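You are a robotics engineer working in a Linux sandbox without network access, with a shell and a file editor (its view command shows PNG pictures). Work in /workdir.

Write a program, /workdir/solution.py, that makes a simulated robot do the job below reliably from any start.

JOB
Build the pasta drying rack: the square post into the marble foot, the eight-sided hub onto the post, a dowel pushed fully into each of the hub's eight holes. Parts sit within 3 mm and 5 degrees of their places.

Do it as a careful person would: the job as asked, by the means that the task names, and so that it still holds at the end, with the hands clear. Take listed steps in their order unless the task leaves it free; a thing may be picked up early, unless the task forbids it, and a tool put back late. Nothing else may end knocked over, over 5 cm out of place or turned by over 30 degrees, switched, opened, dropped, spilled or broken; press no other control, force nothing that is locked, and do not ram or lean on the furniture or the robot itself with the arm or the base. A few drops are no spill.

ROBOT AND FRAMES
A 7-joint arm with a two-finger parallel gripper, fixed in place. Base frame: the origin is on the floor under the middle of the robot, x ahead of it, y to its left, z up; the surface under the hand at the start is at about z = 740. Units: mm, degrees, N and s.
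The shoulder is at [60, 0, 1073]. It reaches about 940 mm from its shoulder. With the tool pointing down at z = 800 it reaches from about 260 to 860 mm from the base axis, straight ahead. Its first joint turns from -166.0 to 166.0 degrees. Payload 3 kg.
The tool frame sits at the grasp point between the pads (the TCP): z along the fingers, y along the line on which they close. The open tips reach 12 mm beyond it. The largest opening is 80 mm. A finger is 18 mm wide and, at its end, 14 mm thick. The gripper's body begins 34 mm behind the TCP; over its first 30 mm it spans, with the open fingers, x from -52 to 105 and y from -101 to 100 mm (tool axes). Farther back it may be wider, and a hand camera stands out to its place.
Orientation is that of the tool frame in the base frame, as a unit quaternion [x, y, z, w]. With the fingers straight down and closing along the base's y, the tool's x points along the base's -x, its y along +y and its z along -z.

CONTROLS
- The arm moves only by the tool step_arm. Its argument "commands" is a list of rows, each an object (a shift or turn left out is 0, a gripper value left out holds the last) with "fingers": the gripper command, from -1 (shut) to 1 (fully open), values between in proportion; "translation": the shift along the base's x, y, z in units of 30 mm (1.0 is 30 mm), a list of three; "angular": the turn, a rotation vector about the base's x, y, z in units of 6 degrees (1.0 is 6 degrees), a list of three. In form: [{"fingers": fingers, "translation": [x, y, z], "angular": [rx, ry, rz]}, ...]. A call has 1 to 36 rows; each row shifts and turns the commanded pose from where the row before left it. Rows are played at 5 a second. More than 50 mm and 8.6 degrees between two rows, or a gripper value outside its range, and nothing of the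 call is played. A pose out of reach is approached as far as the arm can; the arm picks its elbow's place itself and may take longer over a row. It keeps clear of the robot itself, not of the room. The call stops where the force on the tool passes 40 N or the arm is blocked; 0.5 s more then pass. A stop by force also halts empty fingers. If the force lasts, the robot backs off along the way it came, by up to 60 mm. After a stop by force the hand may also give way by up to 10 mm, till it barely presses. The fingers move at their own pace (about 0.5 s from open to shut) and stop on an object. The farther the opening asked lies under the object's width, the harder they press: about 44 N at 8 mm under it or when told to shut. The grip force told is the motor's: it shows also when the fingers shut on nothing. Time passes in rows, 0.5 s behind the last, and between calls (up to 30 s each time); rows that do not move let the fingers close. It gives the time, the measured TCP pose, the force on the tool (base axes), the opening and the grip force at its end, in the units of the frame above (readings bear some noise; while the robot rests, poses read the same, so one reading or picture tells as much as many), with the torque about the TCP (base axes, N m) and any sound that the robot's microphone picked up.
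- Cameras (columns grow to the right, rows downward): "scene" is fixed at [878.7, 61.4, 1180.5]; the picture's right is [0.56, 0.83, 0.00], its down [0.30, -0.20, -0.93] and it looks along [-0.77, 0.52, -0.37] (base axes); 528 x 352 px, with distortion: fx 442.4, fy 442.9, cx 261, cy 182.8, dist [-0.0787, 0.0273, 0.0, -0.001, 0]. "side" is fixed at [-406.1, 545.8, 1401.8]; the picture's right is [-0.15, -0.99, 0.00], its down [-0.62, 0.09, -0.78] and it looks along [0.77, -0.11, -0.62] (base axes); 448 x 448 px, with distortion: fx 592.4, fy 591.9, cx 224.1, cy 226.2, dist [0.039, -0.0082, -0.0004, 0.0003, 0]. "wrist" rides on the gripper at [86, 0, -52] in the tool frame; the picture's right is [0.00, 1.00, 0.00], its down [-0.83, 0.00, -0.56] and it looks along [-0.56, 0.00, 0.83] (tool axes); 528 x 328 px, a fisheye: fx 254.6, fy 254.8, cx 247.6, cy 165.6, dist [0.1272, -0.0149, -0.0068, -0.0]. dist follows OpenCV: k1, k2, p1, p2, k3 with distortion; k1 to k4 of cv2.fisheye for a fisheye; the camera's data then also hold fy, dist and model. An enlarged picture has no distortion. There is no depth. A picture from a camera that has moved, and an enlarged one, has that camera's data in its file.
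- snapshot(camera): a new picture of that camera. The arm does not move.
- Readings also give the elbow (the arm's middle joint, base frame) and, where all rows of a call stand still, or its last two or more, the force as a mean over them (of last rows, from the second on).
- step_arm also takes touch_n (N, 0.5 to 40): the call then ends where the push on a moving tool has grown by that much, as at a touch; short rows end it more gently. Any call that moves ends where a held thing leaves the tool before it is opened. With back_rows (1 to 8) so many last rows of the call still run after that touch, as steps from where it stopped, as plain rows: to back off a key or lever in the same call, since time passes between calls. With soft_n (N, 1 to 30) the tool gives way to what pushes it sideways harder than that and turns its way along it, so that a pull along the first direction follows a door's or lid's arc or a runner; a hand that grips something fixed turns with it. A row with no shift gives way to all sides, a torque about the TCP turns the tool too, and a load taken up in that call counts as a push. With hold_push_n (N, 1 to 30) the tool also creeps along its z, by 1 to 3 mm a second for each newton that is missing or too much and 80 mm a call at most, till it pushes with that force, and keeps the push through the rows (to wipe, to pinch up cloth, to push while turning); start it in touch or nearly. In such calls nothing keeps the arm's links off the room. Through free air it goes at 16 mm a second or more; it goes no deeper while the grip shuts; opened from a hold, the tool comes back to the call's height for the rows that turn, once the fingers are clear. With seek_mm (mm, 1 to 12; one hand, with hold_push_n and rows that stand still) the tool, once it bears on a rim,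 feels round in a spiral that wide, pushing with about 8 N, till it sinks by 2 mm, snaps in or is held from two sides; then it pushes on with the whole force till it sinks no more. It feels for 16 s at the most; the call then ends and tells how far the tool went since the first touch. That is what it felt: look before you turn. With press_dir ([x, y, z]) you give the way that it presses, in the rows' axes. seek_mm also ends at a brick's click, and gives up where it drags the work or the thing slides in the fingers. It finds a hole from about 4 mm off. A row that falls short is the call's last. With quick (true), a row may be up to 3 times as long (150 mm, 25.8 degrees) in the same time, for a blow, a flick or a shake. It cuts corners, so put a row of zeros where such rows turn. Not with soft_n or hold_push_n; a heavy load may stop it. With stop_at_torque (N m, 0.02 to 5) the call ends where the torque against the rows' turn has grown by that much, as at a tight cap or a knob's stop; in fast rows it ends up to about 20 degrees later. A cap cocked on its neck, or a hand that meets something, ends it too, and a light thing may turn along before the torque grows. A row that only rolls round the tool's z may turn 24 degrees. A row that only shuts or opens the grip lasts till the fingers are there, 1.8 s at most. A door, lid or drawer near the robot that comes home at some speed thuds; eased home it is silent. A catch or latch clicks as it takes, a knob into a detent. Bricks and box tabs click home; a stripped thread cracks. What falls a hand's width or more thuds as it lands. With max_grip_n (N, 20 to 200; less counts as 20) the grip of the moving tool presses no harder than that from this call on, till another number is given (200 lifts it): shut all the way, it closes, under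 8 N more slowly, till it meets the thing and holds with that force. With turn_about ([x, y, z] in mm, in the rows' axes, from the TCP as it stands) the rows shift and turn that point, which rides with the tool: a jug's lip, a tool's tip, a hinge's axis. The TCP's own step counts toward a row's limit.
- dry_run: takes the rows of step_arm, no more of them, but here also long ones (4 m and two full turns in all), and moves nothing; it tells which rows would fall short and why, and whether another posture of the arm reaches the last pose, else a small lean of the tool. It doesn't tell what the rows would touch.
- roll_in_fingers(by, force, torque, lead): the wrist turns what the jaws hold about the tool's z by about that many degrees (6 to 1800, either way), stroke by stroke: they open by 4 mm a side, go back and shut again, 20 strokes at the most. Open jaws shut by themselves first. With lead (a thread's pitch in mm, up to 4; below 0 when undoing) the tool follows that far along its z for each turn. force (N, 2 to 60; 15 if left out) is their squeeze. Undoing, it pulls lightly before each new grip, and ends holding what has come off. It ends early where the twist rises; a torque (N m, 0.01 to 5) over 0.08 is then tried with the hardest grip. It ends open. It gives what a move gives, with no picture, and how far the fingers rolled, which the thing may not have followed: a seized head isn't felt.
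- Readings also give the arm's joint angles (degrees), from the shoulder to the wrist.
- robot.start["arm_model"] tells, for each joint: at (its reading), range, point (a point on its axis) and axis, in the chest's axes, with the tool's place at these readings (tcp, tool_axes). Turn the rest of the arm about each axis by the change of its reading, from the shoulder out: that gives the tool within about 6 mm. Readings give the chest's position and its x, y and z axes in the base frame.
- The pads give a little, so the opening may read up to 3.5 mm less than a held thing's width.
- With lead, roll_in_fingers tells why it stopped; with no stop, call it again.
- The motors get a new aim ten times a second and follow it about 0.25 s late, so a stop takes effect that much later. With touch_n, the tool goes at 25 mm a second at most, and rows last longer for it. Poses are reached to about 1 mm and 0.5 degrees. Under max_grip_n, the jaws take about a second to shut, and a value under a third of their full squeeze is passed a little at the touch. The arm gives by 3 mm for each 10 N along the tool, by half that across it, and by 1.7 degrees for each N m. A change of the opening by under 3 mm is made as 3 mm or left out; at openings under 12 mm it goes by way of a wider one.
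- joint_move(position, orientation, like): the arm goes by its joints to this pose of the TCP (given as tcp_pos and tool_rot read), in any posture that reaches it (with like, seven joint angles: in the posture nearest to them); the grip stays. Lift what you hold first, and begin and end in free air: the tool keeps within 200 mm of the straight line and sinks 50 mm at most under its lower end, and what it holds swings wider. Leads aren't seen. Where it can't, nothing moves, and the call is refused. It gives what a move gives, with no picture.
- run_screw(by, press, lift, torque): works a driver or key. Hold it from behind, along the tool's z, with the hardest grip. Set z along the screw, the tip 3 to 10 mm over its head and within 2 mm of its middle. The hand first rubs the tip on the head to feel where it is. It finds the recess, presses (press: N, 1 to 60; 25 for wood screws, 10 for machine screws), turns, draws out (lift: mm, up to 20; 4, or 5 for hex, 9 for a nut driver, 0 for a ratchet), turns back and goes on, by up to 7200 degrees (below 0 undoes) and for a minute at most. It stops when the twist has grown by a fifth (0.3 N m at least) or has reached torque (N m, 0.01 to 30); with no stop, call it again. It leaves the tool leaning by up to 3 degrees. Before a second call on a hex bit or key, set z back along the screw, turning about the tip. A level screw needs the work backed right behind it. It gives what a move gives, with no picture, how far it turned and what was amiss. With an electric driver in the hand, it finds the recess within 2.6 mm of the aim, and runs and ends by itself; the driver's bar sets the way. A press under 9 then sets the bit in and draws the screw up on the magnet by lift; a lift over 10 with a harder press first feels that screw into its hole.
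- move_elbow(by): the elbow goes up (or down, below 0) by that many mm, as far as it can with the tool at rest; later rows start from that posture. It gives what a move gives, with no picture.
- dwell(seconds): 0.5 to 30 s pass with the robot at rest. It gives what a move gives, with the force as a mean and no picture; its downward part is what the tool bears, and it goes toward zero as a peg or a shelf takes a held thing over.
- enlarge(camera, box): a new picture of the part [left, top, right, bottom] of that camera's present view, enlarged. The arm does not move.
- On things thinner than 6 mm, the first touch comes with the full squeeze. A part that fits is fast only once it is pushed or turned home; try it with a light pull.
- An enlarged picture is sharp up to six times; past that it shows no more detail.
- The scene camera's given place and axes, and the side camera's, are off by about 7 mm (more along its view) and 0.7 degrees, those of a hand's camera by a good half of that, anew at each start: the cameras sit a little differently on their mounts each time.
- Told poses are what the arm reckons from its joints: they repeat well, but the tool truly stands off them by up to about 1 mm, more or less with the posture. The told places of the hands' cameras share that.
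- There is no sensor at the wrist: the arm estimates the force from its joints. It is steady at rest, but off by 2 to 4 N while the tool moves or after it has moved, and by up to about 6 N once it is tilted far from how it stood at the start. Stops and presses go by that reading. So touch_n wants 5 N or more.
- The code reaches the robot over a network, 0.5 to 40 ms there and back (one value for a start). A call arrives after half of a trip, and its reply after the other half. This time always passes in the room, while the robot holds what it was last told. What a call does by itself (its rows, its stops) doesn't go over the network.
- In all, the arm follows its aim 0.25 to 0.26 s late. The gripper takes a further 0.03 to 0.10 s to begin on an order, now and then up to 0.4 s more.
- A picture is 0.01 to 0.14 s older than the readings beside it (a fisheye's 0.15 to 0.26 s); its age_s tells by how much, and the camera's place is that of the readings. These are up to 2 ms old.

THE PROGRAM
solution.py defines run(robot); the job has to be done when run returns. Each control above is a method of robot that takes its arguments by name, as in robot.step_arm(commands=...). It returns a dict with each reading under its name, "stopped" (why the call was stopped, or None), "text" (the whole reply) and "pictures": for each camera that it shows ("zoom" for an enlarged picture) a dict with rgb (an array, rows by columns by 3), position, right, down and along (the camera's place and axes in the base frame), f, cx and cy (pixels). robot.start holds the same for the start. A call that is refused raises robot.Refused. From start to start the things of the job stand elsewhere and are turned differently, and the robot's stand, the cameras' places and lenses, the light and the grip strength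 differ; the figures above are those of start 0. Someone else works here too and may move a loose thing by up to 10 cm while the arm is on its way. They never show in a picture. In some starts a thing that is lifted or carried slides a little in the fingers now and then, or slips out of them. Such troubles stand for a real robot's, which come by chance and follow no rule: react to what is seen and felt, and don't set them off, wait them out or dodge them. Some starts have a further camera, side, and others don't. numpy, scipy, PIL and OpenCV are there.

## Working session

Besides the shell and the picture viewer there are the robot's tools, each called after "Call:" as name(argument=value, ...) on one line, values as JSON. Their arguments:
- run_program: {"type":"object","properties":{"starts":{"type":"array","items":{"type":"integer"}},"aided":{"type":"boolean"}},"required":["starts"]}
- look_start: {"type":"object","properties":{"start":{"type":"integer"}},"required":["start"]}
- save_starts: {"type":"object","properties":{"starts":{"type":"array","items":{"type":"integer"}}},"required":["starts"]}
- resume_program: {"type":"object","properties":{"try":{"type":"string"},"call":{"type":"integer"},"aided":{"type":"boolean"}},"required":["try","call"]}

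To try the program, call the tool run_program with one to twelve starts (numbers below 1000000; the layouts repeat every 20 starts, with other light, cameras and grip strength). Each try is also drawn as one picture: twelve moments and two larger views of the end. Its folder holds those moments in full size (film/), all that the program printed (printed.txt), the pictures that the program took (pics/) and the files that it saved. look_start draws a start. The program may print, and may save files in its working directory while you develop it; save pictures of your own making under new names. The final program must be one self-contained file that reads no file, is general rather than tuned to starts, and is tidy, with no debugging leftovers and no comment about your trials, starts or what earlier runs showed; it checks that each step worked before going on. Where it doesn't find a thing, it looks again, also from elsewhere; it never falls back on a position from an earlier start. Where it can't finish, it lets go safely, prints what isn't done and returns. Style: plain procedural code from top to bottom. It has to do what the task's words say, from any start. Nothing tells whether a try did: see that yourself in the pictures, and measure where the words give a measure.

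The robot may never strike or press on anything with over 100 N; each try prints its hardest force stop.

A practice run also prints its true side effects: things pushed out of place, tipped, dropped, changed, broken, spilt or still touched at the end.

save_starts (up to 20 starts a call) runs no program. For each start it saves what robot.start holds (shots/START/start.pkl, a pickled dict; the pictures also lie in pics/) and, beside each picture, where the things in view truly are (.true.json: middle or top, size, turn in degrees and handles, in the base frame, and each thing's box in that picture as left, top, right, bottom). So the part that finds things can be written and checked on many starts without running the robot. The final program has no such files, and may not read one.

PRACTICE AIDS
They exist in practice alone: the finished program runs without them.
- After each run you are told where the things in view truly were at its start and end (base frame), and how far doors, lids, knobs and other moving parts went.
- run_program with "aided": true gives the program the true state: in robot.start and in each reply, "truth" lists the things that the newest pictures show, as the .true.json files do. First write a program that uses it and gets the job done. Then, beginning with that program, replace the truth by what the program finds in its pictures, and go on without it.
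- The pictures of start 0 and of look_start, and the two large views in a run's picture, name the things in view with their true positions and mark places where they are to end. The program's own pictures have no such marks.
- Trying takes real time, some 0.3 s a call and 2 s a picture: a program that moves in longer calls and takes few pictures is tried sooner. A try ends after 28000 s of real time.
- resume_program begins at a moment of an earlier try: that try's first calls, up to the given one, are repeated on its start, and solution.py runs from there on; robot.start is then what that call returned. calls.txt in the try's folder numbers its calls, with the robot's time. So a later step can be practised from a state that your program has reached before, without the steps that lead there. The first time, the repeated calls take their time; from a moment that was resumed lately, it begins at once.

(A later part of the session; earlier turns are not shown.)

```bash
cd /workdir; cat src/30_vision.py src/35_room.py
```

```text
# ---------------------------------------------------------------- pictures

def make_view(picture, mount_error):
    """A picture with its camera's pose, corrected by the error of the camera's mount."""
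    told = pose(picture["position"], np.column_stack([picture["right"], picture["down"], picture["along"]]))
    rgb = picture["rgb"].astype(np.float32)
    return SimpleNamespace(
        told=told, camera=told @ mount_error, rgb=rgb, smooth=cv2.GaussianBlur(rgb, (0, 0), 0.9),
        focal=np.array([picture["f"], picture.get("fy", picture["f"])]),
        centre=np.array([picture["cx"], picture["cy"]]), size=np.array(rgb.shape[1::-1]),
        model=picture.get("model"), dist=picture.get("dist"), tcp=told, boxes=[], beads=np.zeros((0, 4)))


def project(view, points):
    c = (np.asarray(points, float) - view.camera[:3, 3]) @ view.camera[:3, :3]
    if view.model == "fisheye":
        k = view.dist
        r = np.maximum(np.linalg.norm(c[..., :2], axis=-1, keepdims=True), 1e-9)
        t = np.minimum(np.arctan2(r, c[..., 2:]), 1.45)
        flat = c[..., :2] / r * t * (1 + t ** 2 * (k[0] + t ** 2 * (k[1] + t ** 2 * (k[2] + t ** 2 * k[3]))))
    else:
        flat = c[..., :2] / np.maximum(c[..., 2:], 1e-3)
    return flat * view.focal + view.centre


def in_picture(view, pixels, margin=3):
    return ((pixels > margin) & (pixels < view.size - 1 - margin)).all(-1)


def sample(image, pixels):
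    pixels = np.clip(pixels, -1e4, 1e4).astype(np.float32)
    return cv2.remap(image, pixels[..., 0], pixels[..., 1], cv2.INTER_LINEAR, borderMode=cv2.BORDER_REPLICATE)


def past_beads(eye, points, beads):
    """Which points the eye sees past the beads."""
    length = np.linalg.norm(points - eye, axis=1, keepdims=True)
    middles = beads[:, :3] - eye
    along = (points - eye) / length @ middles.T
    return ~(((middles ** 2).sum(1) - along ** 2 < beads[:, 3] ** 2) & (along > 0) & (along < length)).any(1)


def unblocked(view, points):
    """Which points the camera sees past the fingers and what they hold."""
    free = past_beads(view.camera[:3, 3], points, view.beads)
    eye = place(inverse(view.tcp), view.camera[:3, 3])
    rays = place(inverse(view.tcp), points) - eye
    for box in view.boxes:
        shares = (box - eye)[:, None] / np.where(abs(rays) < 1e-9, 1e-9, rays)
        free &= shares.min(0).max(1) > np.minimum(shares.max(0).min(1), 1)
    return free


# ---------------------------------------------------------------- the parts' edges

def line_edge(a, b, count):
    points = np.linspace(a, b, count + 2)[1:-1]
    return points, np.tile(unit(np.subtract(b, a)), (count, 1))


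def polygon_edge(sides, half, z, count):
    """Points, tangents and outward normals of a level regular polygon."""
    normals = np.repeat([heading(360 * i / sides) for i in range(sides)], count, 0)
    tangents = np.cross(Z, normals)
    along = np.tile(np.linspace(-0.8, 0.8, count), sides)[:, None] * half * np.tan(np.pi / sides)
    return normals * half + tangents * along + Z * z, tangents, normals


def circle_edge(middle, u, v, radius, count):
    a = np.arange(count)[:, None] * 2 * np.pi / count
    normals = np.cos(a) * u + np.sin(a) * v
    return middle + radius * normals, np.cos(a) * v - np.sin(a) * u, normals


def facing(eye, edge):
    """The cosine under which the eye sees the face at each point of an edge."""
    return (unit(eye - edge[0]) * edge[2]).sum(1)


def pick(edge, chosen):
    return edge[0][chosen], edge[1][chosen]


def join(edges):
    return np.vstack([e[0] for e in edges]), np.vstack([e[1] for e in edges])


def foot_edges(eye):
    top = polygon_edge(4, COLLAR_HALF - 0.25, COLLAR_TOP, 10)
    base = polygon_edge(4, COLLAR_HALF - 0.25, MARBLE_TOP, 5)
    rim = circle_edge(Z * (MARBLE_TOP - 1.0), X, Y, FOOT_RADIUS - 0.6, 48)
    return join([polygon_edge(4, SOCKET_HALF, COLLAR_TOP, 14), pick(top, facing(eye, top) < -0.05),
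                 pick(base, facing(eye, base) > 0.15), pick(rim, facing(eye, rim) < -0.2)])


def hub_edges(eye):
    top = polygon_edge(8, HUB_HALF - 0.1, HUB_TOP - 0.1, 10)
    under = polygon_edge(8, HUB_HALF - 0.1, HUB_UNDERSIDE + 0.3, 6)
    knob = np.array([[0, 0, z, KNOB_RADIUS + 3] for z in (HUB_TOP + 2, HUB_TOP + 10, KNOB_TOP - 8)])
    side = facing(eye, top)
    edges = [pick(top, ((side < -0.03) | (side > 0.25)) & past_beads(eye, top[0], knob)),
             pick(under, facing(eye, under) > 0.15), circle_edge(Z * KNOB_TOP, X, Y, KNOB_RADIUS - 3.0, 20)]
    for k in range(8):
        out = heading(45 * k)
        middle = out * HUB_HALF + Z * HOLE_HEIGHT
        if unit(eye - middle) @ out > 0.3:
            edges.append(circle_edge(middle, np.cross(Z, out), Z, HOLE_RADIUS, 14))
    return join(edges)


def collar_edges(eye):
    """The outline of the square collar under the hub, as far as it shows beneath the octagon."""
    bottom = polygon_edge(4, COLLAR_HALF, 0.0, 14)
    edges = [pick(bottom, facing(eye, bottom) > 0.1)]
    for k in range(4):
        if (eye @ heading(90 * k) > COLLAR_HALF) != (eye @ heading(90 * k + 90) > COLLAR_HALF):
            corner = heading(90 * k + 45) * COLLAR_HALF * np.sqrt(2)
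            edges.append(line_edge(corner, corner + Z * HUB_UNDERSIDE, 14))
    points, tangents = join(edges)
    crossing = points + (eye - points) * (HUB_UNDERSIDE - points[:, 2:]) / (eye[2] - points[:, 2:])
    return pick((points, tangents), np.linalg.norm(crossing[:, :2], axis=1) > 1.1 * HUB_HALF)


def post_edges(eye):
    """The outline of the post, whose edges are rounded."""
    half = np.array([POST_HALF, POST_HALF, POST_LENGTH / 2])
    edges = []
    for i, j, k, count, rounding in ((0, 1, 2, 80, 1.2), (0, 2, 1, 12, 3.0), (1, 2, 0, 12, 3.0)):
        for si, sj in ((1, 1), (1, -1), (-1, 1), (-1, -1)):
            if (si * eye[i] > half[i]) != (sj * eye[j] > half[j]):
                corner = np.zeros(3)
                corner[[i, j]] = si * (half[i] - rounding), sj * (half[j] - rounding)
                along = np.eye(3)[k]
                out = unit(np.cross(along, eye - corner))
                corner = corner + out * rounding * np.sign(out @ corner)
                edges.append(line_edge(corner - along * (half[k] - 2), corner + along * (half[k] - 2), count))
    return join(edges)


def dowel_edges(eye):
    """The outline of a dowel, whose ends are chamfered."""
    chamfer = 1.5
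    half = DOWEL_LENGTH / 2
    toward, across = level(eye), np.cross(Z, level(eye))
    lean = min(DOWEL_RADIUS / np.hypot(eye[0], eye[1]), 0.9)
    edges = []
    for s in (1, -1):
        side = DOWEL_RADIUS * (lean * toward + s * np.sqrt(1 - lean ** 2) * across)
        edges.append(line_edge(side - Z * (half - 2), side + Z * (half - 2), 80))
        height = s * eye[2] - half
        rim = circle_edge(Z * s * half, toward, across, DOWEL_RADIUS - chamfer, 40)
        if height > 0:
            edges.append(pick(rim, rim[2] @ toward < -0.3))
        elif -height < np.hypot(eye[0], eye[1]):
            edges.append(pick(rim, rim[2] @ toward > 0.3))
    return join(edges)


def end_edges(model):
    """Of a bar's edges, those that run across it."""
    def edges(eye):
        edge = model(eye)
        return pick(edge, abs(edge[1][:, 2]) < 0.5)
    return edges


# ---------------------------------------------------------------- fitting edges

def expected_edges(view, model, T):
    """The model's edge points that the view should show: in the base frame, in pixels, and their normals."""
    eye = view.camera[:3, 3]
    points, tangents = model(place(inverse(T), eye))
    points, tangents = place(T, points), tangents @ T[:3, :3].T
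    pixels = project(view, points)
    shown = in_picture(view, pixels) & unblocked(view, points)
    normals = unit(project(view, points + 0.1 * tangents) - pixels)[:, ::-1] * [1, -1]
    return points[shown], pixels[shown], normals[shown]


def match_edges(view, model, T, reach):
    """Looks for the strongest edge within reach (mm) of each expected edge point."""
    points, pixels, normals = expected_edges(view, model, T)
    if len(points) == 0:
        return None
    scale = view.focal[0] / np.linalg.norm(points - view.camera[:3, 3], axis=1)
    span = np.maximum(reach * scale, 2.0)[:, None]
    steps = np.arange(-np.ceil(span.max()) - 1, np.ceil(span.max()) + 1.1, 0.5)
    line = pixels[:, None] + normals[:, None] * steps[:, None]
    sideways = (normals[:, ::-1] * [1, -1])[:, None]
    profile = sum(sample(view.smooth, line + k * sideways) for k in (-1.5, 0, 1.5)) / 3
    slope = np.linalg.norm(profile[:, 2:] - profile[:, :-2], axis=2)
    steps = steps[1:-1]
    peaks = (slope[:, 1:-1] >= slope[:, :-2]) & (slope[:, 1:-1] > slope[:, 2:]) & (abs(steps[1:-1]) <= span)
    weight = np.sqrt(slope[:, 1:-1]) * peaks * np.exp(-0.5 * (steps[1:-1] / span) ** 2)
    best = weight.argmax(1) + 1
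    a, b, c = (slope[np.arange(len(points)), best + k] for k in (-1, 0, 1))
    offset = steps[best] + 0.5 * np.clip(0.5 * (a - c) / np.minimum(a - 2 * b + c, -1e-6), -1, 1)
    found = (weight.max(1) > 0) & (b > 3.0)
    return SimpleNamespace(view=view, points=points, normals=normals, scale=scale, offset=offset, found=found,
                           pixels=pixels + offset[:, None] * normals)


def fit(views, model, start, shift_sd, turn_sd, reaches=(3.0, 2.0, 1.2, 0.7, 0.5), pivot=(0, 0, 0)):
    """The pose near start at which the model's edges lie on the pictures' edges, and the share that do.

    shift_sd and turn_sd tell how far it may differ from start along and about the part's own axes.
    """
    sd = np.r_[np.broadcast_to(shift_sd, 3), np.broadcast_to(turn_sd, 3)].astype(float)
    pivot = np.array(pivot, float)

    def moved(x):
        return start @ pose(x[:3] + pivot, turn(x[3:])) @ pose(-pivot)

    x = np.zeros(6)
    for reach in reaches:
        matches = [m for m in (match_edges(v, model, moved(x), reach) for v in views) if m]
        if sum(m.found.sum() for m in matches) < 12:
            return start, 0.0
        local = [place(inverse(moved(x)), m.points[m.found]) for m in matches]
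        noise = np.concatenate([np.maximum(0.35, 0.2 * reach * m.scale[m.found]) for m in matches])

        def misses(x):
            T = moved(x)
            return np.concatenate([((project(m.view, place(T, p)) - m.pixels[m.found]) * m.normals[m.found]).sum(1)
                                   for m, p in zip(matches, local)]) / noise

        for _ in range(4):
            r = misses(x)
            J = np.column_stack([(misses(x + 0.01 * e) - r) / 0.01 for e in np.eye(6)])
            w = 0.1 / (1 + (r / 2) ** 2) ** 2
            x = x - np.linalg.solve(J.T @ (J * w[:, None]) + np.diag(sd ** -2), J.T @ (w * r) + x / sd ** 2)
    return moved(x), agreement(views, model, moved(x))


def agreement(views, model, T, tolerance=0.3, fewest=30):
    """The share of the expected edge points that have an edge within the tolerance (mm, or 0.7 pixels)."""
    matches = [m for m in (match_edges(v, model, T, 3 * tolerance) for v in views) if m]
    hits = sum((m.found & (abs(m.offset) < np.maximum(0.7, tolerance * m.scale))).sum() for m in matches)
    return hits / max(sum(len(m.points) for m in matches), fewest)


def level_grid(reach, step):
    ticks = np.arange(-reach, reach + 0.1, step)
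    return np.array([(a, b, 0) for a in ticks for b in ticks])


def best_shift(view, model, guesses, shifts, step):
    """Tries each guessed pose with each shift. Gives the one whose edges match the picture best, and its score."""
    scale = view.focal[0] / np.linalg.norm(guesses[0][:3, 3] - view.camera[:3, 3])
    blur = max(0.9, 0.6 * step * scale)
    soft = cv2.GaussianBlur(np.sqrt(view.rgb + 10), (0, 0), blur)
    dx, dy = (cv2.Sobel(soft, -1, *d, scale=blur / 8) for d in ((1, 0), (0, 1)))
    tensor = np.dstack([(dx * dx).sum(2), (dx * dy).sum(2), (dy * dy).sum(2)])
    best, best_score = guesses[0], 0.0
    for T in guesses:
        points, _, normals = expected_edges(view, model, T)
        if len(points) < 8:
            continue
        g = sample(tensor, project(view, points[::2] + shifts[:, None]))
        nx, ny = normals[::2].T
        across = g[..., 0] * nx ** 2 + 2 * g[..., 1] * nx * ny + g[..., 2] * ny ** 2
        total = g[..., 0] + g[..., 2] + 1e-9
        scores = ((across / total) ** 4 * np.sqrt(total / (total + 0.3))).sum(1) / max(len(nx), 15)
        if scores.max() > best_score:
            best, best_score = shifted(T, shifts[scores.argmax()]), scores.max()
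    return best, best_score


# ---------------------------------------------------------------- spotting parts

MAP_STEP = 2.0


def top_map(view, middle, radius, z):
    """The picture laid onto the level plane at height z: its colours, where they are known, and the points."""
    ticks = np.arange(-radius, radius + 0.1, MAP_STEP)
    gx, gy = np.meshgrid(middle[0] + ticks, middle[1] + ticks)
    points = np.dstack([gx, gy, np.full_like(gx, z)])
    pixels = project(view, points)
    known = in_picture(view, pixels, 1)
    known[known] = unblocked(view, points[known])
    return sample(view.smooth, pixels), known, points


def strongest(score, count, spacing):
    """The cells of the highest separate peaks."""
    score = score.astype(np.float32)
    cells = []
    for _ in range(count):
        row, column = np.unravel_index(score.argmax(), score.shape)
        if score[row, column] <= 0:
            break
        cells.append((row, column))
        cv2.circle(score, (int(column), int(row)), int(spacing / MAP_STEP), 0, -1)
    return cells


def find_blocks(view, part, middle, radius, floor):
    """Poses of the brown blobs that look like the foot or the hub, the likeliest first."""
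    size, height, period = (COLLAR_HALF, 45.0, 90) if part is FOOT else (HUB_HALF, HUB_TOP, 45)
    colours, known, points = top_map(view, middle, radius, floor + height)
    red, green, blue = np.log(colours + 12).transpose(2, 0, 1)
    brown = (np.clip(np.minimum(red - green, 2 * (green - blue)), 0, 0.45) * known).astype(np.float32)
    blobs = (cv2.GaussianBlur(brown, (0, 0), 0.6 * size / MAP_STEP)
             - cv2.GaussianBlur(brown, (0, 0), 1.5 * size / MAP_STEP))
    found = []
    for cell in strongest(blobs - 0.03, 5, 60):
        guesses = [upright(np.r_[points[cell][:2], floor], yaw) for yaw in np.arange(0, period, 7.5)]
        T, _ = best_shift(view, part.edges, guesses, level_grid(15, 2.5), 2.5)
        found.append(fit([view], part.edges, T, (10, 10, 6), (0.5, 0.5, 8)))
    return [T for T, quality in sorted(found, key=lambda item: -item[1]) if quality > 0.45]


def find_bars(view, middle, radius, z, length, width, count):
    """Poses of level, light wooden bars of about this size, the clearest first."""
    colours, known, points = top_map(view, middle, radius, z)
    if known.sum() < 100:
        return []
    wood = ((colours[..., 0] - colours[..., 2]) / np.median(colours[known].mean(1))).astype(np.float32)
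    side = wood.shape[0]
    flank, cells = int(round((0.75 * width + 5) / MAP_STEP)), int(length / MAP_STEP) | 1
    best, best_angle = np.zeros_like(wood), np.zeros_like(wood)
    for angle in np.arange(0, 180, 2.5):
        M = cv2.getRotationMatrix2D(((side - 1) / 2, (side - 1) / 2), angle, 1)
        valid = cv2.warpAffine(known.astype(np.float32), M, (side, side))
        patch = cv2.blur(cv2.warpAffine(wood, M, (side, side)), (3, max(1, int(width / 4)) | 1))
        ridge = patch - np.maximum(np.roll(patch, flank, 0), np.roll(patch, -flank, 0))
        ridge = valid * np.tanh(np.maximum(ridge, 0) / 0.25)
        beyond = cv2.blur(ridge, (7, 1))
        beyond = np.roll(beyond, cells // 2 + 5, 1) + np.roll(beyond, -(cells // 2 + 5), 1)
        score = cv2.blur(ridge, (cells, 1), borderType=cv2.BORDER_CONSTANT) - 0.2 * beyond
        score = cv2.warpAffine(score, M, (side, side), flags=cv2.INTER_LINEAR | cv2.WARP_INVERSE_MAP)
        best_angle[score > best] = angle
        best = np.maximum(best, score)
    bars = []
    while len(bars) < count and best.max() > 0.4:
        cell = np.unravel_index(best.argmax(), best.shape)
        bars.append(pose(points[cell], axes(heading(best_angle[cell]), Z)))
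        parallel = abs(wrap(best_angle - best_angle[cell], 180)) < 20
        best[(distance_to_segment(points, *ends(bars[-1], 1.3 * length)) < width) & parallel] = 0
    return bars

# ---------------------------------------------------------------- keeping clear

def bead_ring(count, radius, z, size, first=0.0):
    return [[*(heading(first + 360 * i / count) * radius + Z * z), size] for i in range(count)]


def bead_row(length, size, count):
    return [[0, 0, z, size] for z in np.linspace(size - length / 2, length / 2 - size, count)]


# Each part with its edges, the beads (middle and radius) that stand for its body, the width at which it is
# gripped, and how far a fit may shift and turn it as it lies.
FOOT = SimpleNamespace(
    name="foot", edges=foot_edges, shift_sd=(5, 5, 3), turn_sd=(0.3, 0.3, 5), least=0.72,
    beads=np.array(bead_ring(40, 75, 25, 6) + bead_ring(12, 50, 15, 16) + bead_ring(4, 21, 49, 8, 45)))
POST = SimpleNamespace(
    name="post", edges=post_edges, shift_sd=(1, 5, 5), turn_sd=(3, 0.3, 0.5), least=0.68, width=2 * POST_HALF,
    beads=np.array(bead_row(POST_LENGTH + 12, 16, 28)))
HUB = SimpleNamespace(
    name="hub", edges=hub_edges, shift_sd=(5, 5, 3), turn_sd=(1, 1, 4), least=0.72, width=2 * KNOB_RADIUS,
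    beads=np.array(bead_ring(16, 31, 40, 13) + bead_ring(4, 18, 9, 12, 45) + bead_ring(8, 9, 74, 4)
                   + [[0, 0, 22, 26], [0, 0, 52, 14], [0, 0, 64, 14]]))
DOWEL = SimpleNamespace(
    name="dowel", edges=dowel_edges, shift_sd=(3, 4, 4), turn_sd=(3, 0.5, 0.01), least=0.68, width=2 * DOWEL_RADIUS,
    beads=np.array(bead_row(DOWEL_LENGTH + 4, DOWEL_RADIUS, 32)))


def beads_at(part, T):
    return np.column_stack([place(T, part.beads[:, :3]), part.beads[:, 3]])


def in_hole(hub, hole, depth=HOLE_DEPTH):
    """The pose of a dowel that is so deep in this hole; its z points outward and its x up."""
    out = heading(45 * hole)
    return hub @ pose(Z * HOLE_HEIGHT + out * (HUB_HALF - depth + DOWEL_LENGTH / 2), axes(out, Z))


def obstacles(scene, but=None):
    """The beads of all known things, but for any that stands at the given pose."""
    things = [(FOOT, scene.foot), (POST, scene.post), (HUB, scene.hub)]
    things += [(DOWEL, T) for T in scene.loose]
    things += [(DOWEL, shifted(in_hole(scene.hub, hole), -Z * sag)) for hole in scene.filled for sag in (0, 7)]
    return np.vstack([[[0, 0, 0, 0]]] + [beads_at(part, T) for part, T in things if T is not None and T is not but])


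def hand_clearance(T, opening, load, beads, table):
    """The least distance from the hand, and what it holds, to the beads and the table."""
    boxes = np.concatenate([HAND + [[-2], [2]], finger_boxes(opening)])
    local = place(inverse(T), beads[:, :3])[:, None]
    outside = np.linalg.norm(np.maximum(np.maximum(boxes[:, 0] - local, local - boxes[:, 1]), 0), axis=2)
    gap = min((outside - beads[:, 3:]).min(), (boxes * T[2, :3]).min(1).sum(1).min() + T[2, 3] - table)
    if load:
        held = beads_at(load.part, T @ load.held)
        gap = min(gap, (np.linalg.norm(held[:, None, :3] - beads[:, :3], axis=2) - held[:, 3:] - beads[:, 3]).min())
    return gap


def arm_clearance(arm, joints, beads, table):
    """The least distance from the wrist and the forearm to the beads, or to small things on the table."""
    T, points, directions = chain(arm, joints)
    elbow, wrist, forearm, bulge = points[3], points[5], directions[4], points[5] + 82 * directions[5]
    links = [(place(T, -Z * 140), place(T, -Z * 225), 58), (place(T, -Z * WRIST_BEHIND), wrist, 62),
             (wrist, bulge, 66), (bulge, wrist - 210 * forearm, 58), (wrist - 200 * forearm, elbow, 70)]
    return min(min((distance_to_segment(beads[:, :3], a, b) - beads[:, 3]).min(), min(a[2], b[2]) - table - 30) - size
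               for a, b, size in links)


def rehearse(arm, scene, path, joints, opening, load, but=None):
    """Follows the path in thought. Gives the least clearance on it and the joint angles at its end."""
    beads, least = obstacles(scene, but), np.inf
    for T in path:
        joints = solve(arm, T, joints)
        if joints is None:
            return -np.inf, None
        least = min(least, hand_clearance(T, opening, load, beads, scene.table),
                    arm_clearance(arm, joints, beads, scene.table))
    return least, joints


def best_posture(arm, scene, path, opening, load=None, but=None):
    """The joint angles from which the path is best followed, and how good they are; None if there are none."""
    best, best_merit = None, -np.inf
    if min(stretch_left(arm, T) for T in path) < 5:
        return best, best_merit
    for joints in postures(arm, path[0]):
        gap, last = rehearse(arm, scene, path, joints, opening, load, but)
        if gap > 0:
            room = min(joint_room(arm, joints), joint_room(arm, last))
            merit = min(room, 20) - 0.3 * abs(joints[2]) + 0.3 * min(gap, 30)
            if merit > best_merit:
                best, best_merit = joints, merit
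    return best, best_merit


def way_up(arm, scene, T, joints, opening, load, inward=None):
    """The corners of a way from the pose up into the free air, the joint angles there, and its clearance.

    Nothing is known of what stands beyond the parts, so from far out the way leads toward the robot first.
    """
    drift = (toward_robot(arm, T) if inward is None else inward) * np.clip(distance_out(arm, T) - 560, 0, 200)
    away = np.zeros(3) if scene.foot is None else level(T[:3, 3] - scene.foot[:3, 3])
    height = max(scene.table + FREE_HEIGHT - T[2, 3], 0)
    best = [], None, -np.inf
    for aside in (0, 40, 80, 120):
        for climb, share in ((80, 1), (20, 1), (150, 1), (height, 0)):
            corner = shifted(T, share * drift + aside * away + Z * min(climb, height))
            top = shifted(T, drift + aside * away + Z * height)
            gap, last = rehearse(arm, scene, straight(T, corner, 25) + straight(corner, top, 25), joints, opening, load)
            if gap > best[2] + 2:
                best = [corner, top], last, gap
            if gap > 12:
                return best
    return best


def rise(arm, scene, inward=None):
    """Takes the hand up into the free air."""
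    corners, _, gap = way_up(arm, scene, arm.aim, arm.joints, arm.opening, arm.load, inward)
    for T in corners or [shifted(arm.aim, Z * max(scene.table + FREE_HEIGHT - arm.aim[2, 3], 0))]:
        if np.linalg.norm(T[:3, 3] - arm.aim[:3, 3]) > 1:
            move(arm, T, 30 if gap > 5 else 5, **({} if gap > 5 else {"touch_n": 10}))


def travel(arm, scene, T, joints, inward=None):
    """Takes the hand to the pose: straight if it is near and the way is clear, else over everything."""
    d, w = difference(arm.aim, T)
    if np.linalg.norm(d) < 220 and np.linalg.norm(w) < 75:
        gap, last = rehearse(arm, scene, straight(arm.aim, T, 25), arm.joints, arm.opening, arm.load)
        if gap > 12 and abs(last - joints).max() < 25:
            return move(arm, T)
    corners, high_joints, gap = way_up(arm, scene, T, joints, arm.opening, arm.load, inward)
    if gap < 0:
        raise Trouble("there is no clear way")
    rise(arm, scene)
    jump(arm, corners[1], high_joints)
    move(arm, corners[0])
    move(arm, T, 20)


def visit(arm, scene, choices):
    """Takes the hand to the first of these poses that it can reach with room to spare. Tells whether it did."""
    for T in choices:
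        joints, merit = best_posture(arm, scene, [T], arm.opening, arm.load)
        if merit > 15 and way_up(arm, scene, T, joints, arm.opening, arm.load)[2] > 8:
            travel(arm, scene, T, joints)
            return True
    return False
```

```bash
cd /workdir; cat src/40_find.py src/50_post.py; cat t4.py dbg.py lib.py mk.sh
```

```text
# ---------------------------------------------------------------- finding and measuring

def fit_bar(view, part, T, shift_sd, turn_sd, pivot=(0, 0, 0)):
    """Fits a post or dowel that may have slid along its length. It counts only if an end is seen."""
    T, _ = fit([view], part.edges, T, shift_sd, turn_sd, (3.0, 2.0, 1.0), pivot)
    T, _ = best_shift(view, part.edges, [T], np.arange(-24, 24.1, 1.0)[:, None] * T[:3, 2], 1.0)
    T, quality = fit([view], part.edges, T, shift_sd, turn_sd, (2.0, 1.2, 0.7, 0.5), pivot)
    return T, quality * (agreement([view], end_edges(part.edges), T, 0.6, 8) > 0.45)


def locate(view, part, guess, slack):
    """The part's pose, within slack (mm) of the guess, or None if the picture doesn't show it there."""
    if view is None:
        return None
    guesses = [turned(guess, Z * angle, guess[:3, 3]) for angle in (0, -2, 2)]
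    T, _ = best_shift(view, part.edges, guesses, level_grid(slack, 1.5), 1.5)
    if part in (POST, DOWEL):
        T, quality = fit_bar(view, part, T, part.shift_sd, part.turn_sd)
    else:
        T, quality = fit([view], part.edges, T, part.shift_sd, part.turn_sd)
    return T if quality > part.least else None


def view_of(arm, part, T, border):
    return close_view(arm, beads_at(part, T)[:, :3], part.beads[:, 3].min() + border)


def measure(arm, part, guess):
    """Measures a part that should be in view at the guessed pose."""
    T = locate(view_of(arm, part, guess, 20), part, guess, 12)
    if T is None:
        raise Trouble(f"the {part.name} isn't where it was")
    return T


def lookouts(arm, scene, spot):
    """Takes the hand to one high place after another, first over the spot, and yields where it looks."""
    side = azimuth(spot - arm.points[0])
    reach = np.clip(np.linalg.norm((spot - arm.points[0])[:2]), 450, 700)
    for swing, camera_side in ((0, 0), (0, -80), (25, 0), (-25, 0), (0, 80), (55, 0), (-55, 0), (85, 0), (-85, 0)):
        middle = np.r_[arm.points[0, :2], scene.table] + heading(side + swing) * reach
        choices = [looking_at(arm, middle, hanging(side + swing + 180 + camera_side, tilt), distance)
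                   for tilt, distance in ((-15, 505), (-5, 540), (5, 600))]
        if np.linalg.norm(choices[0][:3, 3] - arm.tcp[:3, 3]) < 5 or visit(arm, scene, choices):
            yield middle


def search(arm, scene, part, spot, floor, count=1):
    """Looks for so many parts of a kind on a level floor, near the spot first. Gives the poses of those found."""
    found = []
    for middle in lookouts(arm, scene, spot):
        view = wide_view(arm)
        if part is POST:
            guesses = find_bars(view, middle, 450, floor + POST_HALF, POST_LENGTH, POST.width, 5)
        elif part is DOWEL:
            guesses = find_bars(view, middle, 450, floor + DOWEL_ON_REST, DOWEL_LENGTH, DOWEL.width, 16)
        else:
            guesses = find_blocks(view, part, middle, 450, floor)
        for guess in guesses:
            if all(np.linalg.norm(guess[:3, 3] - other[:3, 3]) > 12 for other in found):
                T = locate(view_of(arm, part, guess, 30), part, guess, 7.5)
                if T is not None and all(np.linalg.norm(T[:3, 3] - other[:3, 3]) > 9 for other in found):
                    found.append(T)
            if len(found) == count:
                return found
    return found


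def find(arm, scene, part, spot, floor):
    found = search(arm, scene, part, spot, floor)
    if not found:
        raise Trouble(f"the {part.name} is nowhere to be seen")
    return found[0]


def solve_mount(views, foot):
    """The mount's error and the foot's pose that best explain all views, and the worst view's misfit (mm)."""
    error = inverse(views[0].told) @ views[0].camera
    x = np.r_[error[:3, 3], rotvec(error[:3, :3]), foot[:3, 3], azimuth(foot[:3, 0]), np.zeros(3 * len(views))]
    matches = [match_edges(view, foot_edges, view.foot, 0.5) for view in views]
    local = [place(inverse(m.view.foot), m.points[m.found]) for m in matches]

    def misses(x):
        parts = [x[:3] / [4, 4, 8], x[3:6] / 0.6, [(x[8] - TABLE) / 3], x[10:] / 0.15]
        for k, (m, points) in enumerate(zip(matches, local)):
            m.view.camera = m.view.told @ pose(x[:3], turn(x[3:6]))
            pixels = project(m.view, place(upright(x[6:9] + x[10 + 3 * k:13 + 3 * k], x[9]), points))
            parts.append(np.arcsinh(((pixels - m.pixels[m.found]) * m.normals[m.found]).sum(1)))
        return np.concatenate(parts)

    x = least_squares(misses, x, max_nfev=40).x
    return pose(x[:3], turn(x[3:6])), upright(x[6:9], x[9]), np.linalg.norm(x[10:].reshape(-1, 3), axis=1).max()


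def calibrate(arm, scene):
    """Learns how the hand camera sits on its mount, by looking at the foot from several sides."""
    inward = azimuth(toward_robot(arm, scene.foot))
    views = []
    for side, tilt, roll, distance, raised in ((0, 0, 0, 330, 0), (0, 0, 0, 180, 0), (0, 22, 0, 175, 0),
                                               (50, 0, -15, 165, 10), (-60, -15, 15, 165, 10), (-120, -5, 0, 175, -8),
                                               (180, -20, 0, 165, 0), (180, -20, 0, 300, 12)):
        T = looking_at(arm, place(scene.foot, Z * 50), hanging(inward + side, tilt, roll), distance, raised)
        if visit(arm, scene, [T]):
            view = view_of(arm, FOOT, scene.foot, 15)
            view.foot = locate(view, FOOT, scene.foot, 15)
            if view.foot is None:
                raise Trouble("the foot isn't where it was")
            views.append(view)
            scene.foot = view.foot
    if len(views) < 4:
        raise Trouble("the foot can't be seen from enough sides")
    mount_error, foot, misfit = solve_mount(views, scene.foot)
    if misfit > 2.0:
        raise Trouble("the views of the foot don't agree")
    arm.mount_error, scene.foot, scene.table = mount_error, foot, foot[2, 3]


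# ---------------------------------------------------------------- gripping

def backed(T, distance):
    return T @ pose(-Z * distance)


def grasp(arm, part, grip, held):
    """Goes down onto a part, shuts the fingers, checks the grip and lifts. held is its pose in the tool frame."""
    move(arm, backed(grip, 32), 12)
    move(arm, backed(grip, 32) @ inverse(arm.tcp) @ arm.aim)
    touched = glide(arm, arm.aim @ pose(Z * 32), 4, touch_n=8)
    if touched and np.linalg.norm(arm.tcp[:3, 3] - grip[:3, 3]) > 5:
        move(arm, backed(arm.aim, 40), 8)
        raise Trouble(f"the hand met something on its way to the {part.name}")
    opening = arm.opening
    set_fingers(arm, 0)
    if not -2.5 < arm.opening - part.width < 1.2:
        set_fingers(arm, opening)
        move(arm, backed(arm.aim, 50), 8)
        raise Trouble(f"the fingers didn't get hold of the {part.name}")
    arm.load = SimpleNamespace(part=part, held=held, taken_at=arm.tcp, opening=opening)


def load_view(arm, points, border):
    """An enlarged picture of these points of what the hand holds."""
    view = close_view(arm, place(arm.tcp @ arm.load.held, points), border)
    if view is None:
        raise Trouble(f"the {arm.load.part.name} can't be seen in the hand")
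    view.beads = view.beads[:0]
    return view


def update_load(arm, view, T, quality):
    if quality < 0.55:
        raise Trouble(f"the {arm.load.part.name} can't be made out in the hand")
    arm.load.held = inverse(view.tcp) @ T


def put_back(arm, scene):
    """Lays what the hand holds down where it was taken from."""
    spot, opening = arm.load.taken_at, arm.load.opening
    above = shifted(spot, Z * 60)
    joints, _ = best_posture(arm, scene, [above], arm.opening)
    if joints is None:
        raise Trouble("there is no way back")
    travel(arm, scene, above, joints)
    glide(arm, spot, 3, touch_n=6)
    set_fingers(arm, opening)
    move(arm, backed(arm.aim, 60), 10)


# ---------------------------------------------------------------- the post

POST_OPENING = 36.0


def in_socket(foot, quarter, depth):
    """The pose of the post with its z end so deep in the foot."""
    return foot @ pose(Z * (COLLAR_TOP - depth + POST_LENGTH / 2), axes(-Z, heading(90 * quarter)))


def plan_standing(arm, scene, held):
    """The best quarter turn for standing up the post so held, with the posture for it; None if there is none."""
    best, best_merit = None, -np.inf
    for quarter in range(4):
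        high, low = (in_socket(scene.foot, quarter, depth) @ inverse(held) for depth in (-60, SOCKET_DEPTH))
        facing_out = -level(low[:3, 2]) @ toward_robot(arm, low)
        if facing_out > -0.35:
            joints, merit = best_posture(arm, scene, [high, low, backed(low, 70)], 50)
            if merit + 15 * facing_out > best_merit:
                best, best_merit = (quarter, joints), merit + 15 * facing_out
    return best


def plan_post_grip(arm, scene):
    """A grip on the lying post from which it can be stood up: the hand's pose, posture, and the post in it.

    The fingers slant toward the end that will go down, which keeps the wrist high at the foot. They also lean
    outward, for reach; the post then rolls flat against the pads as they shut.
    """
    post = scene.post
    outward = level(np.cross(post[:3, 2], Z))
    outward *= -np.sign(outward @ toward_robot(arm, post))
    ways = sorted((level(post[:3, 2]), -level(post[:3, 2])), key=lambda way: way @ (scene.foot - post)[:3, 3])
    standing = {}
    for lean, tilt, length, along in product((12, 15, 18, 21, 24, 27, 6, 0), (20, 10), (120, 135, 150, 165, 180, 195), ways):
        R = turn(np.cross(-Z, outward) * lean) @ hanging(azimuth(-along), tilt)
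        spot = post[:3, 3] + along * (POST_LENGTH / 2 - length)
        sideways = R[:, 1] * np.sign(R[:, 1] @ outward) * min(lean / 6, 2)
        on_axis = pose(spot + sideways, R)
        lowest = (finger_boxes(POST_OPENING) * R[2]).min(1).sum(1).min() + on_axis[2, 3] - scene.table
        depth = max((1.0 - lowest) / -R[2, 2], 5.0)
        grip = backed(on_axis, depth)
        if depth > 15 or hand_clearance(grip, POST_OPENING, None, obstacles(scene, post), scene.table - 2) < 2.5:
            continue
        held = pose(Z * depth + R.T @ (post[:3, 3] - spot), axes(R.T @ along, -Z))
        joints, _ = best_posture(arm, scene, [backed(grip, 80), grip], POST_OPENING, but=post)
        if joints is not None:
            if (tilt, length) not in standing:
                standing[tilt, length] = plan_standing(arm, scene, held)
            if standing[tilt, length]:
                return grip, joints, held, -outward
    raise Trouble("the post lies where the hand can't grip it")


def look_at_held_post(arm):
    """Measures how the post lies between the pads, which leave it free to slide and swing in their plane."""
    view = load_view(arm, np.linspace(-Z * 40, Z * POST_LENGTH / 2, 17), 16)
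    pivot = Z * inverse(arm.load.held)[2, 3]
    T, quality = fit_bar(view, POST, view.tcp @ arm.load.held, (4, 0.5, 4), (0.3, 4, 0.3), pivot)
    update_load(arm, view, T, quality)


def post_depth(arm, scene):
    return COLLAR_TOP - place(inverse(scene.foot) @ arm.tcp @ arm.load.held, Z * POST_LENGTH / 2)[2]


def look_at_socket(arm, scene, above, joints):
    """Measures the foot with the hand turned as it will be for the post, but off to one side."""
    back = -level(above[:3, 2])
    for side, behind in product((110, -110, 80, -80), (80, 30)):
        T = shifted(above, back * behind + np.cross(Z, back) * side + Z * 20)
        gap, there = rehearse(arm, scene, straight(above, T), joints, arm.opening, arm.load)
        if gap > 10:
            travel(arm, scene, T, there)
            scene.foot = measure(arm, FOOT, scene.foot)
            return
    raise Trouble("there is no room to look at the foot")


def stand_post(arm, scene):
    """Picks up the post and sets it into the foot."""
    grip, joints, held, inward = plan_post_grip(arm, scene)
    set_fingers(arm, POST_OPENING)
    travel(arm, scene, backed(grip, 80), joints, inward)
    scene.post = measure(arm, POST, scene.post)
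    grip, joints, held, inward = plan_post_grip(arm, scene)
    if np.linalg.norm(backed(grip, 80)[:3, 3] - arm.aim[:3, 3]) > 20:
        travel(arm, scene, backed(grip, 80), joints, inward)
        before, scene.post = scene.post, measure(arm, POST, scene.post)
        grip = scene.post @ inverse(before) @ grip
    grasp(arm, POST, grip, held)
    scene.post = None
    move(arm, shifted(arm.aim, Z * 70), 10)
    look_at_held_post(arm)
    rise(arm, scene, inward)

    plan = plan_standing(arm, scene, arm.load.held)
    if plan is None:
        raise Trouble("the post can't be stood up from this grip")
    quarter, joints = plan

    def hand_at(depth):
        return in_socket(scene.foot, quarter, depth) @ inverse(arm.load.held)

    look_at_socket(arm, scene, hand_at(-60), joints)
    look_at_held_post(arm)
    move(arm, hand_at(-60), 20)
    move(arm, hand_at(-20), 10)
    look_at_held_post(arm)
    move(arm, hand_at(-12), 5)
    steer(arm, [hand_at(-8), hand_at(-5), hand_at(-3)])
    glide(arm, shifted(arm.aim, -Z * (SOCKET_DEPTH + 3)), 2.5, touch_n=8)
    if post_depth(arm, scene) < 4:
        press_down(arm, 15, 1, seek_mm=5)
    if post_depth(arm, scene) > 4:
        press_down(arm, 15, 3)
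    if post_depth(arm, scene) < SOCKET_DEPTH - 15:
        move(arm, shifted(arm.aim, Z * 70), 5)
        raise Trouble("the post didn't go into the foot")
    move(arm, shifted(arm.aim, Z * 2), 2)
    set_fingers(arm, 50)
    scene.post, scene.post_stands = in_socket(scene.foot, quarter, SOCKET_DEPTH), True
    move(arm, backed(arm.aim, 70), 10)


from lib import *
from rect import truth
import time,sys
U=np.array([1,1,0])/2**.5;V=np.array([-1,1,0])/2**.5
pans={4:(540,-230),8:(490,-230),9:(640,-180),10:(540,-180),14:(590,-130),18:(640,-130),19:(640,-280)}
def world(i):
    st=pickle.load(open(f'shots/{i}/start.pkl','rb'));arm=connect(SimpleNamespace(start=st));t=truth(i)
    if 'whey pan' in t: o=np.array(t['whey pan'][0]['centre']);pu,pv=o@U,o@V
    else: pu,pv=pans[i]
    f,p,h=(t[n][0] for n in('marble foot','square post','eight-sided hub'))
    scene=SimpleNamespace(table=740.,foot=upright(f['centre'][:2]+[740],f['yaw']),hub=upright(h['centre'][:2]+[740],h['yaw']),post=pose(p['centre'],axes(heading(p['yaw']),Z)),loose=[pose(d['centre'],axes(heading(d['yaw']+90),Z)) for d in t['dowel']],filled=[])
    card=[[u,139+.571*(z-740),z] for u in range(263,480,12) for z in range(740,1002,9)]+[[345,v,z] for z in range(740,940,10) for v in np.arange(139+.571*(z-740),315-.3*(z-740),10)]+[[172,-15,z] for z in range(740,966,8)]
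    card=np.array([np.r_[(pu+u)*U+(pv+v)*V+Z*z,1] for u,v,z in card])
    return arm,scene,card,pu,pv
def cardgap(arm,scene,card,path,joints,op,load=None):
    g=1e9
    for T in path:
        joints=solve(arm,T,joints)
        if joints is None: return -999
        g=min(g,hand_clearance(T,op,load,card,0),arm_clearance(arm,joints,card,0))
    return round(g)
if __name__=='__main__':
  for i in range(20):
    arm,scene,card,pu,pv=world(i);t0=time.time()
    try: grip,joints,held,inward=plan_post_grip(arm,scene)
    except Trouble as e: print(i,e);continue
    H=backed(grip,80)
    corners,_,gap=way_up(arm,scene,H,joints,36,None,inward)
    g1=cardgap(arm,scene,card,straight(grip,H,20)+straight(H,corners[0],20)+straight(*corners,20),joints,36)
    post=scene.post;scene.post=None;load=SimpleNamespace(part=POST,held=held)
    L=shifted(grip,Z*70);c2,_,gap2=way_up(arm,scene,L,joints,24,load,inward)
    g2=cardgap(arm,scene,card,straight(grip,L,20)+straight(L,c2[0],20)+straight(*c2,20),joints,24,load)
    k,q=plan_standing(arm,scene,held);low=in_socket(scene.foot,k,49)@inverse(held)
    print(i,'lean %.0f tilt %.0f len %.0f depth %.1f'%(np.degrees(np.arcsin(abs(grip[2,1])))/1,np.degrees(np.arcsin(held[2,2])),120-inverse(held)[2,3],place(held,Z*inverse(held)[2,3])[2]),'tail v%+d'%np.sign(grip[:3,0]@V),'v %.0f'%(grip[:3,3]@V-pv),'stretch %.0f'%stretch_left(arm,grip),'gaps %.0f %.0f card'%(gap,gap2),g1,g2,'stand',q.round(),'dir %.0f'%wrap(azimuth(low[:3,2])-azimuth(-toward_robot(arm,low))),cardgap(arm,scene,card,[shifted(low,Z*z) for z in range(0,300,30)],q,24),'%.1fs'%(time.time()-t0))

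import pickle
np.set_printoptions(precision=2,suppress=True,linewidth=200)
NPIC=[0]
def draw(view,items,name):
    im=view.rgb.astype(np.uint8)[...,::-1].copy()
    for model,T in items:
        for u in expected_edges(view,model,T)[1]: cv2.circle(im,tuple(np.round(u*8).astype(int)),8,(0,255,0),-1,cv2.LINE_AA,3)
    NPIC[0]+=1;cv2.imwrite('d%03d_%s.png'%(NPIC[0],name),im)
def show(T): return '%s %s'%(T[:3,3],rotvec(T[:3,:3]))
def tell(arm,tag,st=None): print(tag,arm.text.split('\n')[0],'tcp',arm.tcp[:3,3],'err',*difference(arm.aim,arm.tcp),'F',arm.force,'op',arm.opening,'q',arm.joints.round(),st or '')
def scene_zoom(arm,P,rad,cam='scene'):
    v=make_view(arm.robot.start['pictures'][cam] if cam in arm.robot.start['pictures'] else arm.robot.snapshot(camera=cam)['pictures'][cam],np.eye(4));u=project(v,P);h=rad*v.focal[0]/np.linalg.norm(P-v.camera[:3,3])
    try: return make_view(arm.robot.enlarge(camera=cam,box=[int(max(0,u[0]-h)),int(max(0,u[1]-h)),int(min(v.size[0],u[0]+h)),int(min(v.size[1],u[1]+h))])['pictures']['zoom'],np.eye(4))
    except Exception as e: print('zoom refused',e)
def save(arm,name,**kw):
    d={k:v for k,v in vars(arm).items() if k!='robot'};pickle.dump((d,kw),open(name+'.pkl','wb'))
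def load(robot,path):
    d,kw=pickle.load(open('/workdir/runs/'+path+'.pkl','rb'));arm=SimpleNamespace(robot=robot,**d);note(arm,robot.step_arm(commands=[{}]));return arm,SimpleNamespace(**kw)
import glob
exec(''.join(open(f).read() for f in sorted(glob.glob('/workdir/src/[1-8]*.py')))+open('/workdir/dbg.py').read())
#!/bin/bash
cat src/[1-8]*.py dbg.py "$@" > solution.py; python3 -m py_compile solution.py
```

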